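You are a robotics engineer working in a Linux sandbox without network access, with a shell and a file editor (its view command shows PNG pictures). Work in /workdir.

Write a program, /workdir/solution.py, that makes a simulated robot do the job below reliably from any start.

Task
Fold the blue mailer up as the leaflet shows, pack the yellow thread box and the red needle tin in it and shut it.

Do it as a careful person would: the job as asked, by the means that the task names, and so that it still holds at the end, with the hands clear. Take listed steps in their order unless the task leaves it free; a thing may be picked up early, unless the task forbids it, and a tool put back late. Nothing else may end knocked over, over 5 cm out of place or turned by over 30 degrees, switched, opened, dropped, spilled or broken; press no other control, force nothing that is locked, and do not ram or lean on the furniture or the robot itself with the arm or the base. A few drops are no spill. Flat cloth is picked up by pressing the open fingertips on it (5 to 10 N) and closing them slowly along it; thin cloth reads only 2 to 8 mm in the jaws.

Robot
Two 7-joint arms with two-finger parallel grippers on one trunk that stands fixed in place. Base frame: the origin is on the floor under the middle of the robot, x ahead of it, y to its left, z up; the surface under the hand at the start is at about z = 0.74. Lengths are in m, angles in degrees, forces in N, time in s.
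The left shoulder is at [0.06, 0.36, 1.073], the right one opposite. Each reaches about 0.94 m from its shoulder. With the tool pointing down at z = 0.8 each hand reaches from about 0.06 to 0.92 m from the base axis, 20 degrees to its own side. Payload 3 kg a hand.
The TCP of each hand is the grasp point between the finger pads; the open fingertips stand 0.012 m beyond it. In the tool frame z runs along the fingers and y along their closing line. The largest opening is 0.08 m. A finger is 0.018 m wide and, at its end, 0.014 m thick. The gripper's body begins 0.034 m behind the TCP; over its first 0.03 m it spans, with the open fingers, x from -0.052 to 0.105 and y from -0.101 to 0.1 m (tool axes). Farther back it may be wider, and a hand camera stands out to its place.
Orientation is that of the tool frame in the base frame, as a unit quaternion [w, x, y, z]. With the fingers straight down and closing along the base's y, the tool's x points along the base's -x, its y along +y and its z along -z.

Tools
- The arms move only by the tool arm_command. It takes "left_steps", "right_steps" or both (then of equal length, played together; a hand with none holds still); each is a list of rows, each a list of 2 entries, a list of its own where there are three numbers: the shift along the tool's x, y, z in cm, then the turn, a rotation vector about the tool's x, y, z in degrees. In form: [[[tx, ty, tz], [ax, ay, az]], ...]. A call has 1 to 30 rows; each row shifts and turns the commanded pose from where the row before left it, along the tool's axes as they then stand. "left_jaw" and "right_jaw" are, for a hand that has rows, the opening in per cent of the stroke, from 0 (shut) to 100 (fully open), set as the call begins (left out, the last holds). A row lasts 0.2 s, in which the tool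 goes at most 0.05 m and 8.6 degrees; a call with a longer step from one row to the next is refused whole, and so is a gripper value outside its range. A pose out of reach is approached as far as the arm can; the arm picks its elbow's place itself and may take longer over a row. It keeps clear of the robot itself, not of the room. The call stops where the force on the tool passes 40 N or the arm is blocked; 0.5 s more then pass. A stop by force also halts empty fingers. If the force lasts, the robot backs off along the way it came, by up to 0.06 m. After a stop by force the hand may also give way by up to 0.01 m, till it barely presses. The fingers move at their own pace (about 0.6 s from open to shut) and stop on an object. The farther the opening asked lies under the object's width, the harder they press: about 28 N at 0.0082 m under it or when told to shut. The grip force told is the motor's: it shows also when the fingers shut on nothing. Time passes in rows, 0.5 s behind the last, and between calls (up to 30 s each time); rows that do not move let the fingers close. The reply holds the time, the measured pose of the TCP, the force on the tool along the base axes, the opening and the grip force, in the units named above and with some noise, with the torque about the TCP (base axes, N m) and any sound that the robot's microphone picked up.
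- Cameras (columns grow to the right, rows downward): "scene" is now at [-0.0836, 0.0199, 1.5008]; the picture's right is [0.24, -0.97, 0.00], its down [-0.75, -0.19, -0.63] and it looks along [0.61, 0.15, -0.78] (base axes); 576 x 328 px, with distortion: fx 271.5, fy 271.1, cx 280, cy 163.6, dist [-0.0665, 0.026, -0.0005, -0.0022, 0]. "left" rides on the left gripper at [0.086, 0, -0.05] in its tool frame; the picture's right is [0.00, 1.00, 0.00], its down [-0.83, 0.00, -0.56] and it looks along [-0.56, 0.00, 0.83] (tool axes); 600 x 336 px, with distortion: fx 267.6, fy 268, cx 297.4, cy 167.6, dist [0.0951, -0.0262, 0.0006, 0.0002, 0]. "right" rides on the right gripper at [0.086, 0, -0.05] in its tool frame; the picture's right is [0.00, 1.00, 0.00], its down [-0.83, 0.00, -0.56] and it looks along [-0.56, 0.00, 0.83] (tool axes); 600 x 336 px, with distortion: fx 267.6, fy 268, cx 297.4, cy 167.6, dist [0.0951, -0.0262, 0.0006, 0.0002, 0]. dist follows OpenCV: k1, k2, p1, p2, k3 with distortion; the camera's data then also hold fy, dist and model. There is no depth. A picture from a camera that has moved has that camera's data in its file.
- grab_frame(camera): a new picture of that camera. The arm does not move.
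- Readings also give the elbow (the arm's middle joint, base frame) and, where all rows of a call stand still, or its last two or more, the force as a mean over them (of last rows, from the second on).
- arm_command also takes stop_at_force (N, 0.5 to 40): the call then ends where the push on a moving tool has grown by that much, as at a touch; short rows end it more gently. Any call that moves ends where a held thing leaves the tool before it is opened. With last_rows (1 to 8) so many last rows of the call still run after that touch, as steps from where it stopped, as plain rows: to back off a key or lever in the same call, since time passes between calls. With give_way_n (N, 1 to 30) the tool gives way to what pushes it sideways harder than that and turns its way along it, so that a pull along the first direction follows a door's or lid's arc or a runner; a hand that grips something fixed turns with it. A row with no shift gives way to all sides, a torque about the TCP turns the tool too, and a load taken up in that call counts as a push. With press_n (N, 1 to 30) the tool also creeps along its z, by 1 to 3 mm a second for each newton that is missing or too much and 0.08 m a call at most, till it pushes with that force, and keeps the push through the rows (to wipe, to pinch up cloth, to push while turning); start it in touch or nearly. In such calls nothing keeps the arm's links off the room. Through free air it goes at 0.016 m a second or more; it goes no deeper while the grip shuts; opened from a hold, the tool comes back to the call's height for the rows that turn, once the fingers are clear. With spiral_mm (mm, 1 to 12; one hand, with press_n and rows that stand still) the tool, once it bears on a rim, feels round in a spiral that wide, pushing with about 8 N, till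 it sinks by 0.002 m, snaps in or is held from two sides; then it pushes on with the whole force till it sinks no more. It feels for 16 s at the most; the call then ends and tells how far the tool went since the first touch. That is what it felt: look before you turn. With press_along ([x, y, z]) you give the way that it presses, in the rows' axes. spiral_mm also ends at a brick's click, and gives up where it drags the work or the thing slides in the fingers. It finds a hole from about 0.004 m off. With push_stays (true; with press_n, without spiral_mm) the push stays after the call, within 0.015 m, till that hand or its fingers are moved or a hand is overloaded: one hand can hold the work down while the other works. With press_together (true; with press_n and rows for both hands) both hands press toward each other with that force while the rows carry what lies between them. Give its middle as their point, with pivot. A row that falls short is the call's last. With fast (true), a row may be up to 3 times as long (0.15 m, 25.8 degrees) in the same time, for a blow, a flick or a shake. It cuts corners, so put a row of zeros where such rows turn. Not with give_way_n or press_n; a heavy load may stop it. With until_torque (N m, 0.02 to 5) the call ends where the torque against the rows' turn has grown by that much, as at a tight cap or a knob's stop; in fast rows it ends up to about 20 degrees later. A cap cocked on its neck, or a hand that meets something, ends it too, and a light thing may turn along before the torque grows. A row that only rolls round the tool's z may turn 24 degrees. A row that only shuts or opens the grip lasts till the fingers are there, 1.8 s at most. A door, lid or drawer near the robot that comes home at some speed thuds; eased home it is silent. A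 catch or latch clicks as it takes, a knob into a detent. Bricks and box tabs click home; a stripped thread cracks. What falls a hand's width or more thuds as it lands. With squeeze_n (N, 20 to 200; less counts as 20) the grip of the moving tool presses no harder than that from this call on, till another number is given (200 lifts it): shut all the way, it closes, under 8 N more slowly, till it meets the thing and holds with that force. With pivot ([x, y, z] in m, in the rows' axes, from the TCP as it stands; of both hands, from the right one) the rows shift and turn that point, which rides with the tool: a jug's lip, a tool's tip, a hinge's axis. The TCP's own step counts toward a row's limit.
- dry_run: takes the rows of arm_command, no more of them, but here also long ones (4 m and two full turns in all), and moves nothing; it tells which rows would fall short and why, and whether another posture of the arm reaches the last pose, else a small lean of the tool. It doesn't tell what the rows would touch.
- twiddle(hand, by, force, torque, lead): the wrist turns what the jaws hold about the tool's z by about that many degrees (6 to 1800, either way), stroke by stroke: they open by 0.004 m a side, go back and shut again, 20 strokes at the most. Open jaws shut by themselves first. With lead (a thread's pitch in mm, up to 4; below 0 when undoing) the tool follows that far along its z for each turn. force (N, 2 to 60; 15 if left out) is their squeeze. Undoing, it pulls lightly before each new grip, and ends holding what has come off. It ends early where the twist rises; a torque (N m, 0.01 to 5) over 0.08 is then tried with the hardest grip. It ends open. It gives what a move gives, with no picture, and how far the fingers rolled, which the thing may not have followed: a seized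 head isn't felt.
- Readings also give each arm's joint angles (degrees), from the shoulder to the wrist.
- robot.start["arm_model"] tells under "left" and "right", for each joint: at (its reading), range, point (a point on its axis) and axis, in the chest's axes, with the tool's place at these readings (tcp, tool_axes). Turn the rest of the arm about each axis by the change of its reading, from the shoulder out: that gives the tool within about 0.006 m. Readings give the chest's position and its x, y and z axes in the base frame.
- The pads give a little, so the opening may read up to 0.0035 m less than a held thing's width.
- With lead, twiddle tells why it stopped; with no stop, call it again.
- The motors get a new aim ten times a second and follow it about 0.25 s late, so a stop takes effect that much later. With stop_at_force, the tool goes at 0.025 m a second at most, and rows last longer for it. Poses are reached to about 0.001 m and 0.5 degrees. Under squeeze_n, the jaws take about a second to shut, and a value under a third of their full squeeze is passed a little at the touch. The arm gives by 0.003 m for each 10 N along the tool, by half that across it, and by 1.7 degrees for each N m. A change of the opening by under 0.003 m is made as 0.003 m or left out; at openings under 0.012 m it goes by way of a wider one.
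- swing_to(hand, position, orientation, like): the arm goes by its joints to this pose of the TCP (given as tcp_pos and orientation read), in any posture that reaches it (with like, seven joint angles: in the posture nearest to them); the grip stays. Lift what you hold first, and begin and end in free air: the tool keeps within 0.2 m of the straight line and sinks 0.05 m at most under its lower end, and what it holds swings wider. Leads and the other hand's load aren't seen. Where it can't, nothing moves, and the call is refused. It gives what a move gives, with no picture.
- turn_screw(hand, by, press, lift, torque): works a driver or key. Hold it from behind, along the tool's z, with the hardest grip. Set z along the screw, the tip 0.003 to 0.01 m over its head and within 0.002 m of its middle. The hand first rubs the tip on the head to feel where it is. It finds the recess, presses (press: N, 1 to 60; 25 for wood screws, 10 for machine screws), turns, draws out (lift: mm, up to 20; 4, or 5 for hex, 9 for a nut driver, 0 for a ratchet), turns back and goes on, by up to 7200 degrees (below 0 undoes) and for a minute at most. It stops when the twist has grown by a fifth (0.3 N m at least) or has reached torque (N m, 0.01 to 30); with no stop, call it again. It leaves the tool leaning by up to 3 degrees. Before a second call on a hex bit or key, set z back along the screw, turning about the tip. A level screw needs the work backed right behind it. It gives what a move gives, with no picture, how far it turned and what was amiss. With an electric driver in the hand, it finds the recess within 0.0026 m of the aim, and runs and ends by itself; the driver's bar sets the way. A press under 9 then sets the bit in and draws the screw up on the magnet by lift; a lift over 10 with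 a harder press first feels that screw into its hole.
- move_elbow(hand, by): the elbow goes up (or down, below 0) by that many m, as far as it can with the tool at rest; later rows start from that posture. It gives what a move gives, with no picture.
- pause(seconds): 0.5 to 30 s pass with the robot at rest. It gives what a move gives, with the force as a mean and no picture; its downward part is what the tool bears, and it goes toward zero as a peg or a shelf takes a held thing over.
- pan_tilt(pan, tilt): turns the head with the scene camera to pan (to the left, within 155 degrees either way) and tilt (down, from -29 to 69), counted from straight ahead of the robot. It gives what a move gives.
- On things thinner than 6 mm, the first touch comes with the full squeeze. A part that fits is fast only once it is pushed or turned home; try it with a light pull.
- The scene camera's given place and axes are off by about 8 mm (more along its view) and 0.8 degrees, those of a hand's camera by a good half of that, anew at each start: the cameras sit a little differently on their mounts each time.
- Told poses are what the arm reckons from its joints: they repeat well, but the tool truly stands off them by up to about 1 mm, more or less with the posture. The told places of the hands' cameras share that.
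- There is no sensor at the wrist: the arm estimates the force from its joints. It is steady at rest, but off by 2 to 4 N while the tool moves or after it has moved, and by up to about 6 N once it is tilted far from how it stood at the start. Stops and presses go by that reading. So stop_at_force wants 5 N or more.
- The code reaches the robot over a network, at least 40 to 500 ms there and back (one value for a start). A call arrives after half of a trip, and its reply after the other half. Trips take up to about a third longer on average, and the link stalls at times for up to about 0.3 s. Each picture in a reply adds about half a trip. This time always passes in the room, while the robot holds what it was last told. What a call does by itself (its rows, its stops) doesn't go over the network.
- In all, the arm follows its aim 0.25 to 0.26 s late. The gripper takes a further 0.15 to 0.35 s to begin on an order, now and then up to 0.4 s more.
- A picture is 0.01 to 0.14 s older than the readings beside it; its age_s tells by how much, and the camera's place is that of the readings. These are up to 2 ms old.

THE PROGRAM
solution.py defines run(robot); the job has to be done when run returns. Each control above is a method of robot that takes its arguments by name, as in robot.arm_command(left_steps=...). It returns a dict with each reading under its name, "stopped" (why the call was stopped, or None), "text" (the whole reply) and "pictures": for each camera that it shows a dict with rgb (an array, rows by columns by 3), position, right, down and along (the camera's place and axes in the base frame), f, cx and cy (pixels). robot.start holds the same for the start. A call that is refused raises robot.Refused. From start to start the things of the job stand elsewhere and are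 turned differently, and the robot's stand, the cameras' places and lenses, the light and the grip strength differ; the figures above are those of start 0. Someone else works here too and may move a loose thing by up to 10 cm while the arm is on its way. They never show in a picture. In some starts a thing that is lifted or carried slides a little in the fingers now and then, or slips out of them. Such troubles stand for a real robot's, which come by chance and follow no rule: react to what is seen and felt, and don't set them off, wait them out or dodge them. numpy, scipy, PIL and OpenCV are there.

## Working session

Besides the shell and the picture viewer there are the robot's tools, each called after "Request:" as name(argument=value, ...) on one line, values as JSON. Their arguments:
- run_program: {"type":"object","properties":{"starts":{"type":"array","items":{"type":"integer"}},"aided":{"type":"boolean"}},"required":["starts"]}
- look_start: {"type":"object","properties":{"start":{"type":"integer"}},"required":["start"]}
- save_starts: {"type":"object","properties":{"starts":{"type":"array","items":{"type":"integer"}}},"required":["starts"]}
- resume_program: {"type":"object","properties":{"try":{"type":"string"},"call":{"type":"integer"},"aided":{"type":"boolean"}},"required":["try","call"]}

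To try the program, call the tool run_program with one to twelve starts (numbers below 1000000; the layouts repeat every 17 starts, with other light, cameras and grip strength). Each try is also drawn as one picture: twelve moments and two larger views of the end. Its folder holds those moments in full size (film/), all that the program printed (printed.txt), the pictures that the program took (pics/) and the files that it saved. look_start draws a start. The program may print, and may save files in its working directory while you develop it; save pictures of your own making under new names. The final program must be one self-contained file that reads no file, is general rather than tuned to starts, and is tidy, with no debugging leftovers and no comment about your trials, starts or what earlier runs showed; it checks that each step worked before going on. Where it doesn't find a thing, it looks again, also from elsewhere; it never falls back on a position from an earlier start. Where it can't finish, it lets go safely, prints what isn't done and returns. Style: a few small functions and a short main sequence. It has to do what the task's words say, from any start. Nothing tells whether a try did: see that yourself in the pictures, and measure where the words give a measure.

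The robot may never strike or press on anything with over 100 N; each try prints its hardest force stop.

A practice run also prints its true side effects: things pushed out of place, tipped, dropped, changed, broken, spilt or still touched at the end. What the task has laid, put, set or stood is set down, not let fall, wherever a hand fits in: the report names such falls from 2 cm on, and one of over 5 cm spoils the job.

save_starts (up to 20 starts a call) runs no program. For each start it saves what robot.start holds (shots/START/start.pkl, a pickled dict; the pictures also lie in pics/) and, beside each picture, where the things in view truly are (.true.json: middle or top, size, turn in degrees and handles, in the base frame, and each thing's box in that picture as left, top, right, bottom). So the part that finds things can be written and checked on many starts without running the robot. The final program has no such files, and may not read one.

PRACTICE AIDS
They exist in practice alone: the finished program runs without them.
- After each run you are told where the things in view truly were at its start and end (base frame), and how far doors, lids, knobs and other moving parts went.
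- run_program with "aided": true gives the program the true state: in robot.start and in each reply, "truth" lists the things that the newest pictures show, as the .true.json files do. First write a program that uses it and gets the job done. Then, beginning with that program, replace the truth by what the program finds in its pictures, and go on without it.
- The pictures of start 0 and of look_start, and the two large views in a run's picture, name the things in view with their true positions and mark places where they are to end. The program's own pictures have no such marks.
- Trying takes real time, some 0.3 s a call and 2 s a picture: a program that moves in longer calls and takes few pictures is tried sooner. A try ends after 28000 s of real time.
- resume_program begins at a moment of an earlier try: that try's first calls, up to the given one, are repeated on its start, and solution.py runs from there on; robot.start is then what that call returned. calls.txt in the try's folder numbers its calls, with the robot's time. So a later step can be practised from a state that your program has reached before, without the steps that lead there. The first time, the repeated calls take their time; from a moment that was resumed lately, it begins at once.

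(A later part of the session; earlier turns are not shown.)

```bash
cd /workdir && ls && cmp solution.py old/solution_088.py && wc -l core.py eyes.py job.py solution.py
```

```text
__pycache__
a.png
check.py
clear.py
core.py
dev.py
devlog.py
ears.py
edge.py
exp1.py
exp2.py
extra.py
eyes.py
fake.py
hands.py
holdscan.py
inbox.py
j3scan.py
job.py
joints.txt
lg.sh
log.txt
model.py
old
ov2.py
overlay.py
pics
plain.py
res.py
res2.py
runs
s1.py
s2.py
s3.py
s4.py
s5.py
s6.py
sheet.py
shots
solution.py
stages.py
start0
summ.py
t1.py
t2.py
t3.py
t4.py
t_pick.py
tmp.png
trk.py
vb.py
vb2.py
vb3.py
view.py
vl.py
vl2.py
vl3.py
vl4.py
vt.py
vt10.py
vt11.py
vt2.py
vt3.py
vt4.py
vt5.py
vt6.py
vt7.py
vt8.py
vt9.py
whole.py
   266 core.py
   165 eyes.py
   828 job.py
  1259 solution.py
  2518 total
```

```bash
cd /workdir && cat core.py
```

```text
"""Folds the blue mailer, packs the thread box and the needle tin in it and shuts it.

Lengths are in mm and angles in degrees. The mailer's own frame has its origin under the middle of
the base, u toward the front wall, v across and z up; its two sides are called 1 and -1 by the sign of v.
"""
import re
from collections import namedtuple

import cv2
import numpy as np
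from scipy.ndimage import map_coordinates
from scipy.optimize import least_squares
from scipy.spatial.transform import Rotation

HANDS = ("left", "right")
CAMERAS = ("scene", "left", "right")
TABLE = 740.0
FINGERTIP = 12.0                                 # how far the fingertips stand beyond the TCP
THICK, HALF = 13.5, 9.0                          # a fingertip's thickness and half its width
CAMERA_FROM = {"left": -85.0, "right": 60.0}     # the wrist turns its camera from this azimuth on
CARD = 3.0                                       # the card's thickness
WALL, SIDE, RIM, LID = 61.5, 95.0, 64.6, 119.4   # u and v of the walls, their height, the lid's length

Item = namedtuple("Item", "name length width height hue v")
ITEMS = (Item("thread box", 100, 46, 20, hue=1, v=42), Item("needle tin", 90, 52, 18, hue=-1, v=-37))


class Trouble(Exception):
    """A step did not go as planned."""


def expect(condition, complaint):
    if not condition:
        raise Trouble(complaint)


# ---------------------------------------------------------------- geometry

def cos(degrees):
    return np.cos(np.radians(degrees))


def sin(degrees):
    return np.sin(np.radians(degrees))


def sweep(start, end, step=5.0):
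    return np.linspace(start, end, int(abs(end - start) / step) + 2)


def turn(axis, degrees):
    return Rotation.from_rotvec(np.radians(degrees) * np.array(axis, float)).as_matrix()


def tool(camera, lean=0.0, toward=None):
    """Fingers down, the camera at one azimuth, the wrist leaning toward it or toward another."""
    toward = camera if toward is None else toward
    return turn((-sin(toward), cos(toward), 0), lean) @ turn((0, 0, 1), camera) @ np.diag([1.0, -1.0, -1.0])


def lean_and_roll(hand, axes):
    """Splits an orientation into a lean vector and a camera azimuth within the wrist's range."""
    axis = np.cross((0, 0, -1), axes[:, 2])
    lean = axis * np.degrees(np.arctan2(np.linalg.norm(axis), -axes[2, 2])) / max(np.linalg.norm(axis), 1e-9)
    x = turn(lean, -1) @ axes[:, 0]
    roll = (np.degrees(np.arctan2(x[1], x[0])) - CAMERA_FROM[hand]) % 360 + CAMERA_FROM[hand]
    return np.array([lean[0], lean[1], roll])


class Frame:
    """A place on the table with a heading."""

    def __init__(self, x, y, yaw=0.0):
        self.x, self.y, self.yaw = x, y, yaw
        self.origin, self.axes = np.array([x, y, TABLE]), turn((0, 0, 1), yaw)

    def world(self, points):
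        return np.asarray(points, float) @ self.axes.T + self.origin

    def local(self, points):
        return (np.asarray(points, float) - self.origin) @ self.axes

    def pose(self, tip, axes):
        return self.world(tip), self.axes @ axes

    def shifted(self, u, v=0.0):
        return Frame(*self.world((u, v, 0))[:2], self.yaw)

    def tipped(self, u, degrees):
        """The same frame with its front raised about the line across the table at u."""
        frame = Frame(self.x, self.y, self.yaw)
        frame.axes = self.axes @ turn((0, -1, 0), degrees)
        frame.origin = self.world((u, 0, 0)) - u * frame.axes[:, 0]
        return frame

    def distance(self, other):
        """How far the farther of two points beside the middle lies from where the other frame has it."""
        points = [(0, 80, 0), (0, -80, 0)]
        return np.linalg.norm(self.world(points) - other.world(points), axis=1).max()


# ---------------------------------------------------------------- the mailer's die-cut shape

def both_halves(half):
    return half + [(u, -v) for u, v in half[::-1]]


def panels():
    """name: (parent, a point on the crease, the way out from it, outline), parents first."""
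    notch = [(123.5 - 10.5 * sin(a), 10.5 * cos(a)) for a in (0, 30, 60)]
    corner = [(-280.5 - 20 * sin(a), 62 + 20 * cos(a)) for a in (0, 30, 60, 90)]
    shape = {
        "base": (None, (0, 0), (1, 0), both_halves([(-61.5, 98), (61.5, 98)])),
        "front": ("base", (61.5, 0), (1, 0), both_halves([(61.5, 95), (123.5, 95)] + notch)),
        "back": ("base", (-61.5, 0), (-1, 0), both_halves([(-61.5, 95), (-124.6, 95)])),
        "lid": ("back", (-124.6, 0), (-1, 0), both_halves([(-124.6, 87), (-244, 87)])),
        "tuck": ("lid", (-244, 0), (-1, 0), both_halves([(-244, 82)] + corner)),
    }
    ear = [(64, 95), (64.5, 148), (67, 151.5), (106, 151.5), (119, 127), (121.5, 95)]
    wing = [(-126, 87), (-127.5, 92), (-134, 105.5), (-142, 116), (-157, 127.5), (-178, 140), (-218.5, 140), (-237, 87)]
    sides = {
        "front ear": ("front", 95, ear),
        "back ear": ("back", 95, [(-u - 0.5, v) for u, v in ear]),
        "wing": ("lid", 87, wing),
        "outer": ("base", 98.2, [(-62.5, 98.2), (-62.5, 161.3), (62.5, 161.3), (62.5, 98.2)]),
        "top": ("outer", 161.3, [(-58.5, 161.3), (-58.5, 168), (58.5, 168), (58.5, 161.3)]),
        "inner": ("top", 168, [(-58.3, 168), (-55.5, 229), (55.5, 229), (58.3, 168)]),
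    }
    for name, (parent, crease, outline) in sides.items():
        for side in (1, -1):
            shape[name, side] = ((parent, side) if parent in sides else parent, (0, side * crease), (0, side),
                                 [(u, side * v) for u, v in outline])
    return shape


def border(outline, step=5.0):
    corners = np.array(outline, float)
    return np.vstack([np.linspace(a, b, int(np.linalg.norm(b - a) / step) + 1, endpoint=False)
                      for a, b in zip(corners, np.roll(corners, -1, 0))])


PANELS = panels()
BORDERS = {name: border(panel[3]) for name, panel in PANELS.items()}


def placed_panels(folds):
    """name: (axes, offset) that take a panel from the flat blank to where these folds put it."""
    placed = {None: (np.eye(3), np.zeros(3))}
    for name, (parent, point, out, _) in PANELS.items():
        crease, fold = np.array([*point, CARD / 2]), turn((out[1], -out[0], 0), folds.get(name, 0.0))
        axes, offset = placed[parent]
        placed[name] = axes @ fold, offset + axes @ (crease - fold @ crease)
    return placed


def in_place(points, folds):
    placed = placed_panels(folds)
    return np.vstack([part @ placed[name][0].T + placed[name][1] for name, part in points.items()])


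# ---------------------------------------------------------------- moving

class Arms:
    """Moves the fingertips through poses (point, axes) given in the base frame."""

    def __init__(self, robot):
        self.robot, self.state, self.heard = robot, robot.start, ""
        self.aim = {hand: self.measured(hand) for hand in HANDS}

    def measured(self, hand):
        w, x, y, z = self.state[hand + "_orientation"]
        axes = Rotation.from_quat([x, y, z, w]).as_matrix()
        return 1000 * np.array(self.state[hand + "_tcp_pos"]) + FINGERTIP * axes[:, 2], axes

    def sync(self, *hands):
        self.aim.update({hand: self.measured(hand) for hand in hands})

    def gap(self, hand):
        return 1000 * self.state[hand + "_finger_gap"]

    def holds(self, item):
        return abs(self.gap("left") - item.width + 1) < 3 and self.state["left_finger_force"] > 8

    def height(self, hand):
        return self.aim[hand][0][2] - TABLE

    def shifted(self, hand, by):
        return self.aim[hand][0] + by, self.aim[hand][1]

    def at_height(self, hand, height):
        return self.shifted(hand, (0, 0, height - self.height(hand)))

    def poses(self, hand, way, step):
        """Cuts a way into poses that lie at most a step apart."""
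        corners = [np.r_[tip, lean_and_roll(hand, axes)] for tip, axes in [self.aim[hand], *way]]
        for a, b in zip(corners, corners[1:]):
            count = max(np.linalg.norm((b - a)[:3]) / step, np.linalg.norm((b - a)[3:]) / min(7.5, step))
            for q in np.linspace(a, b, int(count) + 2)[1:]:
                yield q[:3], turn((q[3], q[4], 0), 1) @ tool(q[5])

    def row(self, hand, pose):
        (tip, axes), (new_tip, new_axes) = self.aim[hand], pose
        self.aim[hand] = pose
        shift = new_tip - FINGERTIP * new_axes[:, 2] - tip + FINGERTIP * axes[:, 2]
        return [(shift @ axes / 10).tolist(), np.degrees(Rotation.from_matrix(axes.T @ new_axes).as_rotvec()).tolist()]

    def go(self, hand, way, step=45.0, gap=None, loose=False, holding=False, **options):
        """Follows a way at a step per row. False if it ended at a touch that was asked for."""
        if gap is not None:
            options[hand + "_jaw"] = min(gap / 0.8, 100)
        poses = list(self.poses(hand, way, step))
        while poses:
            self.state = self.robot.arm_command(**{hand + "_steps": [self.row(hand, pose) for pose in poses[:30]]}, **options)
            self.heard += self.state.get("heard") or ""
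            stopped, done = self.state["stopped"], 30
            short = np.linalg.norm(self.measured(hand)[0] - self.aim[hand][0]) > 14 and not loose
            if stopped or short:
                self.sync(*HANDS)
            if stopped and "left the tool" in stopped and not holding:
                done = max(1, int(re.search(r"row (\d+)", stopped)[1]) - 1)
            elif stopped and "stop_at_force" in options and "blocked" not in stopped:
                return False
            else:
                expect(not stopped and not short, stopped or f"the {hand} hand fell short")
            poses = poses[done:]
        return True

    def grip(self, hand, gap, **options):
        self.go(hand, [self.aim[hand]] * 6, gap=gap, **options)
        return self.gap(hand)

    def fly(self, hand, way, **options):
        """A way through free air. If the arm falls a little short, the next move starts from where it really is."""
        self.go(hand, way, **options)
        if max(np.linalg.norm(now - aim) / limit for now, aim, limit in zip(self.measured(hand), self.aim[hand], (1.8, 0.04))) > 1:
            self.sync(hand)

    def travel(self, hand, pose, height, gap=None):
        """Straight up to a height, across, and down to the pose."""
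        over = np.r_[pose[0][:2], max(height + TABLE, pose[0][2])], pose[1]
        self.fly(hand, [self.at_height(hand, max(height, self.height(hand))), over, pose], gap=gap)

    def feel(self, hand, pose, force=6, step=1.5):
        """Creeps toward a pose until something is touched; tells whether it was."""
        return not self.go(hand, [pose], step=step, stop_at_force=force)

    def press(self, hand, way, force, **options):
        self.go(hand, way, loose=True, press_n=force, press_along=(way[0][1].T @ (0, 0, -1)).tolist(), **options)

    def lift_off(self, hand, by, **options):
        self.sync(hand)
        self.go(hand, [self.shifted(hand, by)], loose=True, **options)
        self.sync(hand)

    def elbow_up(self, hand):
        self.state = self.robot.move_elbow(hand=hand, by=0.2)

    def left_elbow_out(self, angle):
        """Swings the left elbow outward, with the hand in its place, till the upper arm has rolled this far."""
        for _ in range(4):
            joints = np.array(self.state["left_joint angles"])
            if joints[2] < angle - 2:
                like = joints + 2.2 * (angle - joints[2]) * np.array([-1, 0, 1, 0, 0, 0, 0])
                self.state = self.robot.swing_to(hand="left", position=self.state["left_tcp_pos"],
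                                                 orientation=self.state["left_orientation"], like=like.tolist())
                self.sync("left")
```

```bash
cd /workdir && sed -n 1,420p job.py
```

```text
# ---------------------------------------------------------------- keeping track

class Job:
    """The robot and what it knows of the things on the table."""

    def __init__(self, robot):
        self.robot, self.arms = robot, Arms(robot)
        self.mounts = {camera: np.zeros(6) for camera in CAMERAS}
        self.box = self.leaflet = self.tray = None
        self.folds, self.items, self.taken = {}, {}, set()

    def views(self, *cameras):
        return [View(self.robot.grab_frame(camera=name)["pictures"][name], self.mounts[name]) for name in cameras or CAMERAS]

    def look(self, *creases, reach=120, turns=(0,)):
        """Finds the mailer anew and reads these creases; returns how far it stood from where it was thought to be."""
        views, last = self.views(), self.box
        if 4 * (views[1].place[2] - TABLE) < views[2].place[2] - TABLE:
            del views[1]  # Right at the card, the left camera sees little of it, yet would outweigh the others.
        guesses = [last] + [search_mailer(views, Frame(last.x, last.y, last.yaw + by), self.folds, reach, 32) for by in turns]
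        box = max((fit_mailer(views, guess, self.folds)[0] for guess in guesses), key=lambda box: agreement(views, box, self.folds))
        free = [name for name in creases if name in ("front", "back", "lid", "tuck")]
        box, folds = fit_mailer(views, box, read_folds(views, box, self.folds, creases), free)
        expect(share_on_edge(views, box, folds) > 0.4, "the mailer can't be made out")
        self.box, self.folds = Frame(box.x, box.y, (box.yaw + 60) % 360 - 60), folds
        return box.distance(last)

    def fold(self, name):
        return self.folds.get(name, 0.0)

    def beside_leaflet(self, x, y, yaw=0.0):
        return Frame(self.leaflet.x + x, self.leaflet.y + y, yaw)

    def watch(self, hand, camera, out=170, height=240, box=None):
        """Takes a hand to where its camera has the mailer in view."""
        pose = (box or self.box).origin + (out * cos(camera), out * sin(camera), height), tool(camera)
        self.arms.fly(hand, [pose], loose=True)

    def left_away(self):
        return self.beside_leaflet(270, 40).pose((0, 0, 300), tool(120))

    def approach(self, hand, pose_at, height, gap):
        """Brings a hand to a pose over the mailer and looks again, till the mailer has stayed where it was."""
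        for _ in range(4):
            self.arms.travel(hand, pose_at(self.box), height, gap)
            if self.look() < 8:
                return
        raise Trouble("the mailer doesn't stay put")

    def lower(self, hand, pose):
        expect(not self.arms.feel(hand, pose, force=10, step=5), f"something is in the {hand} hand's way")

    def hold_down(self, hand, u, v, axes, gap=80, force=20):
        """Presses a panel that lies on the table with the open fingertips."""
        self.approach(hand, lambda box: box.pose((u, v, 100), axes), 110, gap)
        self.arms.go(hand, [self.box.pose((u, v, 12), axes)])
        self.arms.feel(hand, self.box.pose((u, v, 1), axes), step=1.0)
        self.arms.press(hand, [self.arms.aim[hand]] * 7, force, push_stays=True)

    def hold_blank(self, u, v, gap):
        """The left hand holds the blank down, leaning toward its shoulder as far as the leaflet leaves room for the wrist."""
        room = (self.box.world((u, v, 0))[0] - self.leaflet.x - 200) / 90
        toward = np.clip(90 + np.degrees(np.arcsin(np.clip(room, -1, 0.7))) - self.box.yaw, 70, 135)
        self.hold_down("left", u, v, tool(toward, 24), gap)

    def carry(self, grasp_at, *goals):
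        """The right hand slides the mailer over the table by what it holds."""
        places = [self.box]
        for goal in goals:
            start, count = places[-1], max(abs(goal.yaw - places[-1].yaw) / 7, goal.distance(places[-1]) / 20)
            places += [Frame(*p) for p in np.linspace((start.x, start.y, start.yaw), (goal.x, goal.y, goal.yaw), 2 + int(count))[1:]]
        try:
            self.arms.go("right", [grasp_at(place) for place in places], step=30, holding=True)
        finally:
            tip, axes = self.arms.measured("right")
            self.box = min(places, key=lambda p: np.linalg.norm(grasp_at(p)[0] - tip) + 60 * np.linalg.norm(grasp_at(p)[1] - axes))
        expect(self.arms.gap("right") > 1.2, "the mailer slipped out of the fingers")


def survey(job):
    """Finds the blank and the leaflet, and learns from the blank how the cameras sit on their mounts."""
    for pan in (None, 0, -20, 20):
        if pan is not None:
            job.robot.pan_tilt(pan=pan, tilt=48)
        scene = job.views("scene")
        box, _ = fit_mailer(scene, search_mailer(scene, Frame(620, -150), {}, 320, 56), {})
        if share_on_edge(scene, box, {}) > 0.4 and find_leaflet(scene[0], box):
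            break
    else:
        raise Trouble("the mailer and its leaflet are not in sight")
    views = []
    for left, right in (((90, 230, 300), (190, 110, 270)), ((70, 170, 270), (280, 170, 270))):
        job.watch("right", *right, box.shifted(-60))
        job.watch("left", *left, box.shifted(-60))
        views += job.views()
    box, _ = fit_mailer(views, box, {}, mounts=list(job.mounts.values()))
    expect(min(share_on_edge(views[i::3], box, {}) for i in (1, 2)) > 0.75, "the views of the blank disagree")
    job.box, job.leaflet = box, find_leaflet(scene[0], box)
    expect(job.leaflet, "the leaflet is not in sight")


def spot_items(job, near, reach, least=0.85):
    """Notes where the items in the left camera's view lie, and returns those."""
    view, = job.views("left")
    seen = {item: place for item in ITEMS if (place := find_item(view, item, near, reach, least))}
    job.items.update(seen)
    return seen


def seek(job, item):
    """Looks for an item with the left camera: where it was last, then all over that side of the table."""
    tray = job.tray or job.beside_leaflet(240, 50)
    last = job.items.get(item, tray)
    spots = [(last.x, min(last.y, tray.y + 40) + 30, 90), (tray.x - 40, tray.y, 180), (tray.x, tray.y - 100, 90)]
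    for x, y, camera in spots:
        job.arms.travel("left", Frame(x, y).pose((0, 0, 220), tool(camera)), 220, gap=80)
        if item in spot_items(job, last, 350):
            return job.items[item]
    raise Trouble(f"the {item.name} is not in sight")


def find_items(job):
    job.tray = Frame(*np.mean([seek(job, item).origin[:2] for item in ITEMS], axis=0))


# ---------------------------------------------------------------- front and back walls

def on_face(r, angle):
    """(outward, up) of a point on the outer face of a panel that stands at this angle."""
    return r * cos(angle) + CARD / 2 * sin(angle), r * sin(angle) + CARD / 2 * (1 - cos(angle))


class FrontCrease:
    """Poses of the shut right fingers in the plane across the front crease: r outward from it, z up."""

    def __init__(self, job, v):
        self.arms, self.box, self.point = job.arms, job.box, np.array([WALL, v, 0.0])

    def at(self, r, z, lean=0.0):
        """The pose that puts the fingertips' inner corner at (r, z)."""
        axes = turn((0, 1, 0), lean) @ turn((1, 0, 0), 3) @ tool(270)
        return self.box.pose(self.point + (r + THICK * cos(lean), 0, z - THICK * sin(lean)), axes)

    def kick_up(self):
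        """Lifts the flat wall by friction on its edge, far enough that it stays off the table."""
        arms = self.arms
        arms.travel("right", self.at(70, 7), 60, gap=0)
        if arms.feel("right", self.at(70, -3)):
            self.point[2] = arms.height("right")
        if arms.feel("right", self.at(55, -0.5), force=7):
            self.point[0] += (arms.measured("right")[0] - self.at(62, 0)[0]) @ self.box.axes[:, 0]
        arms.go("right", [self.at(57, -1)], step=2)
        arms.go("right", [self.at(61 * cos(a) - 4.5, 61 * sin(a) - 1) for a in sweep(0, 48, 4)], step=6)
        arms.go("right", [self.at(66, 47), self.at(66, 9, 3)], step=20)

    def get_behind(self):
        self.arms.travel("right", self.at(70, 85), 85, gap=0)
        self.arms.go("right", [self.at(70, 10, 3)], step=20)

    def push_over(self, angle):
        """Takes the wall, which stands a little off the table, on the fingers' side and pushes it round."""
        way = [self.at(r, z, lean) for r, z, lean in ((56, 10, 5), (50, 22, 8), (41, 32, 11), (22, 44, 8))]
        self.arms.go("right", way + [self.at(*on_face(50, a)) for a in sweep(90, angle)], step=7)


def on_wall(box, swing=0.0):
    """The right hand on the front wall while the base is swung up about the back crease and kept from skidding."""
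    lean, load = np.clip(swing - 100, 0, 30), np.interp(swing, (92, 105, 130), (0, 2.2, 0))
    tip = (-WALL + 2 * WALL * cos(swing) - 31 * sin(lean), -55, CARD / 2 + 2 * WALL * sin(swing) + 31 * cos(lean) - load)
    return box.pose(tip, tool(270, lean, 180))


def off_leaflet(job, place):
    """The place, shifted as far to the right as keeps the flat blank off the leaflet's foot."""
    outline = Frame(place.x, place.y, job.box.yaw).world([(u, v, 0) for points in BORDERS.values() for u, v in points])
    reach = max((y for x, y, _ in job.leaflet.local(outline) if x < 110), default=-228)
    return Frame(place.x, place.y - max(0, reach + 228))


def bring_near(job):
    """Drags the blank, with the fingertips pressed on it, clear of the far edge and into both hands' reach."""
    best = Frame(min(672, job.leaflet.x + 275), job.leaflet.y - 392)
    for _ in range(4):
        goal = off_leaflet(job, best)
        if job.leaflet.x + 215 < job.box.x < best.x + 22 and goal.y - 32 < job.box.y < best.y + 32:
            return
        job.hold_down("right", -65, -10, tool(270, 5), force=12)
        dx, dy, _ = 1.35 * (goal.origin - job.box.origin)
        job.arms.press("right", [job.arms.shifted("right", by) for by in ((0, min(dy, 0), 0), (dx, dy, 0))], 12, step=6)
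        job.arms.lift_off("right", (0, 0, 30))
        job.box = Frame(goal.x, goal.y, job.box.yaw)
        job.watch("right", 280)
        job.look()


def take_front_wall(job):
    """The left hand holds the base down; the right one raises the front wall and grips it."""
    arms = job.arms
    job.hold_blank(-64, 66, 80)
    expect(job.look() < 15, "the blank has moved")
    crease = FrontCrease(job, -28)
    crease.kick_up() if job.fold("front") < 20 else crease.get_behind()
    crease.push_over(108)
    job.folds["front"] = 52
    arms.go("right", [crease.at(20, 62), crease.at(36, 80)], step=20)
    tip, axes = on_wall(job.box)
    arms.go("right", [(tip + job.box.axes @ (27, 0, up), axes) for up in (50, 50, 50, -13)], gap=48)
    arms.go("right", [(tip + job.box.axes @ (out, 0, up), axes) for out, up in ((16, -12), (7, -6), (0, -1))], step=5)
    expect(arms.grip("right", 0) > 1.2, "the front wall did not come up")
    job.folds["front"] = 90
    arms.lift_off("left", (0, 0, 45))
    arms.go("left", [arms.shifted("left", job.box.axes @ (20, 60, 65)), job.left_away()])


def raise_walls(job):
    """Raises the front wall, then creases the back wall by swinging the base over the lid and back."""
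    arms, leaflet = job.arms, job.leaflet
    if job.fold("back") > 55:
        return
    bring_near(job)
    take_front_wall(job)
    job.carry(on_wall, Frame(max(745, leaflet.x + 350), leaflet.y - 390))
    job.hold_blank(-206, 50, 60)
    box = job.box
    arms.go("right", [on_wall(box, a) for a in sweep(0, 105)], step=12, holding=True)
    arms.lift_off("left", box.axes @ (-5, 10, 45))
    arms.go("left", [arms.shifted("left", (0, 30, 70)), box.pose((-150, 270, 310), tool(100)), job.left_away()])
    arms.go("right", [on_wall(box, a) for a in sweep(105, 141)], step=8, holding=True)
    job.robot.pause(seconds=15)
    job.folds.update(front=38, back=69)
    arms.go("right", [on_wall(box, a) for a in sweep(141, 0)], step=14, holding=True)
    job.carry(on_wall, Frame(min(leaflet.x + 215, 628), leaflet.y - 375))
    arms.grip("right", 70)
    arms.go("right", [arms.at_height("right", 100)])
    job.watch("right", 285)
    job.look("back", "front")
    expect(job.fold("back") > 55, "the back wall does not stand")


def overfold_front(job):
    """Presses the front wall far over, so that it afterwards stands upright by itself."""
    arms = job.arms
    job.hold_down("left", 15, 195, tool(90, 20), gap=56)
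    expect(job.look() < 15, "the mailer has moved")
    crease = FrontCrease(job, 45)
    crease.get_behind()
    crease.push_over(153)
    job.robot.pause(seconds=15)
    arms.go("right", [crease.at(*on_face(50, 120)), crease.at(10, 60), crease.at(30, 90)], step=30)
    job.folds.update({"front": 87, ("front ear", 1): -8, ("front ear", -1): -8})
    job.watch("right", 295)
    arms.lift_off("left", (0, 0, 45))
    job.look("front", "back")
    expect(job.fold("front") > 78, "the front wall does not stand")


# ---------------------------------------------------------------- side walls

def on_front(box, side, up=0.0):
    """The left hand on the front wall, at the end away from the side that is worked on."""
    v, z, lean = (78, 36, 26) if side < 0 else (62, 33, 22)
    return box.pose((WALL, -side * (v + 0.4 * up), z + up), tool(-side * 90, lean))


def fork(box, side, u, w, z, lean=58):
    """The right hand reaching in from beside the box; w counts outward from the walls' ends."""
    return box.pose((u, side * (SIDE + w), z), tool(-side * 90, lean, side * 90))


def on_side(box, side, w=0.0, z=30.0, lean=14.0, u=38.0):
    """A hand astride a side wall."""
    return box.pose((u, side * (SIDE + w), z), tool(0, lean))


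def over_rim(box, side, z=30.0, tilt=0.0):
    """The right hand upright on a side wall, or tilted in toward the box."""
    return box.pose((38, side * (SIDE + HALF * sin(tilt)), z), turn((1, 0, 0), side * tilt) @ tool(0))


def hold_front(job, side):
    job.approach("left", lambda box: on_front(box, side, 60), 150, 50)
    if side > 0:
        job.arms.left_elbow_out(44)
    job.lower("left", on_front(job.box, side))
    expect(1.2 < job.arms.grip("left", 0) < 5.5, "the left hand missed the front wall")
    job.folds["front"] = 90
    job.look("back")


def fold_ear(job, side, end):
    """One finger of the open right hand pushes in the ear of the front (1) or the back (-1) wall."""
    slope = 0 if end > 0 else 1 / np.tan(np.radians(job.fold("back")))
    first, gap = (-25, 80) if end > 0 else (-14, 56 + 31 * slope)

    def at(a, out=0.0):
        r, z = np.interp(a, (70, 110, 155), (42, 34, 27)), np.interp(a, (100, 140), (28, 19))
        ear = WALL + (z + 6) * slope - r * sin(a) + CARD / 2 * cos(a)
        finger = end * (ear - np.interp(a, (75, 105), (-THICK / 2, THICK / 2)))
        return fork(job.box, side, finger + (gap + THICK) / 2, r * cos(a) + CARD / 2 * sin(a) + 4.8 + out, z)

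    job.arms.go("right", [at(first, 40), at(first)], gap=gap, step=30)
    job.arms.go("right", [at(a) for a in sweep(first, 152, 8)] + [at(152)] * 10, step=9)
    job.arms.go("right", [at(120), at(100, 80)], step=20)
    job.folds["front ear" if end > 0 else "back ear", side] = 85


def raise_flap(job, side):
    """The left hand tips the box so that the right one can get under the side flap and push it upright."""
    arms, box = job.arms, job.box

    def tip_up(start, end):
        arms.go("left", [on_front(box.tipped(-WALL, a), side) for a in sweep(start, end, 3)], step=20, holding=True)

    def at(a):
        w, z = on_face(np.interp(a, (17, 60), (110, 88)), a)
        return fork(box, side, 80, w + 8, z - 7.6)

    arms.go("right", [fork(box, side, 80, 150, z, 45) for z in (40, 10)], gap=80, step=30)
    tip_up(0, 17)
    arms.go("right", [fork(box, side, 80, 125, 10, 45), fork(box, side, 80, 115, 25, 55)], step=10)
    tip_up(17, 0)
    arms.go("right", [at(a) for a in sweep(17, 60)], step=10)
    arms.go("right", [at(a) for a in sweep(60, 95)] + [at(95)] * 8, step=8)
    arms.go("right", [at(60), fork(box, side, 80, 140, 50)], step=20)
    job.folds["outer", side] = 46
    job.look(("outer", side))
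    job.box = box  # It is held, and these close views tell its place less well.
    expect(job.fold(("outer", side)) > 25, "the side flap did not come up")


def curl_flap(job, side):
    """One finger curls the side flap over the ears; the other ends outside the wall."""
    way = [on_side(job.box, side, w + 46.5, z, 20) for w, z in
           ((125, 113), (125, 65), (85, 77), (50, 95), (15, 105), (-10, 107), (-35, 102), (-50, 91), (-58, 76))]
    job.arms.go("right", [fork(job.box, side, 38, 170, 110, 30), way[0]], gap=66, step=30)
    job.arms.elbow_up("right")
    job.arms.go("right", way[1:2], step=30)
    job.arms.go("right", way[2:], step=10)


def prop_lid(job):
    """The left hand leaves the front wall and pushes the back wall upright by the lid's wing."""
    box, axes = job.box, tool(90, 15, 50)

    def at(back, up=-22):
        return box.pose((-WALL + 38 - 167 * cos(back), 108, 167 * sin(back) + up), axes)

    job.arms.grip("left", 40)
    job.arms.go("left", [on_front(box, -1, 60), box.pose((30, 130, 210), axes), at(64, 45), at(64)], gap=80)
    job.arms.go("left", [at(back) for back in sweep(64, 93)], step=14)


def pinch_wall(job, side):
    """Closes the right hand on the rolled wall; a small lift lets the inner wall slip down into place."""
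    arms, box = job.arms, job.box
    arms.go("right", [on_side(box, side, -8, 33)], step=4, gap=46)
    arms.go("right", [on_side(box, side, -3, 26.5)], step=3, gap=28)
    arms.go("right", [on_side(box, side, 0, 26.5)] * 7 + [on_side(box, side, 0, 40)], step=2, gap=0, loose=True)
    arms.go("right", [on_side(box, side, 0, 26.5)], step=3)
    expect(6 < arms.gap("right") < 19, "the side wall did not roll in")
    job.folds.update({(name, side): 90 for name in ("front ear", "back ear", "outer", "top", "inner")}, front=89, back=89)


def roll_wall(job, side):
    """Folds in one side's ears and rolls its wall over them; the right hand ends holding that wall."""
    arms = job.arms
    if job.fold(("inner", side)) > 80:
        return
    hold_front(job, side)
    arms.travel("right", fork(job.box, side, 130, 100 if job.fold(("outer", side)) < 20 else 170, 50), 150, gap=80)
    if job.fold(("outer", side)) < 20:
        fold_ear(job, side, 1)
        fold_ear(job, side, -1)
        raise_flap(job, side)
    curl_flap(job, side)
    if job.fold("back") < 82:
        prop_lid(job)
    arms.go("right", [on_side(job.box, side, w, z) for w, z in ((-11.5, 62), (-9.5, 50), (-7.5, 42))], step=6)
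    arms.grip("left", max(40, arms.gap("left")))
    arms.go("left", [arms.shifted("left", (0, 30, 70)), job.left_away()])
    pinch_wall(job, side)


def click_home(job, side):
    """Pinches the rolled wall and presses its rim with the palm till the tabs click into their slots."""
    arms = job.arms

    def at(z, tilt=0.0):
        return over_rim(job.box, side, z, tilt)

    arms.heard = ""
    for _ in range(3):
        arms.grip("right", 13)
        arms.sync("right")
        arms.go("right", [at(27)], step=5)
        arms.feel("right", at(15), step=1.0)
        rim = arms.height("right")
        arms.grip("right", 0)
        arms.go("right", [at(rim - 3, 4), at(rim - 3, 8)], step=2)
        arms.go("right", [at(rim - 4, 8)] * 3 + [at(rim + 2, 6), at(rim + 2), at(rim - 8)], gap=15, step=2)
        arms.feel("right", at(rim - 17), force=9)
        arms.go("right", [at(30)], step=4)
        if "click" in arms.heard:
            return
    raise Trouble("the tabs did not click home")


def working_place(job, packing=True):
    """Where the box stands, its front toward the robot, to be packed or to have its second wall rolled."""
    x, y = (250, 0) if packing else (265, -60)
    return Frame(max(job.leaflet.x + x, 630), min(y, job.tray.y - 250), 180)


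def lock_wall(job, side):
    """Clicks a rolled wall home, the first one after a half turn of the box, and slides the box on for the next step."""
    arms = job.arms
    if arms.gap("right") > 19:
        job.approach("right", lambda box: on_side(box, side, -8, 90), 150, 66)
```

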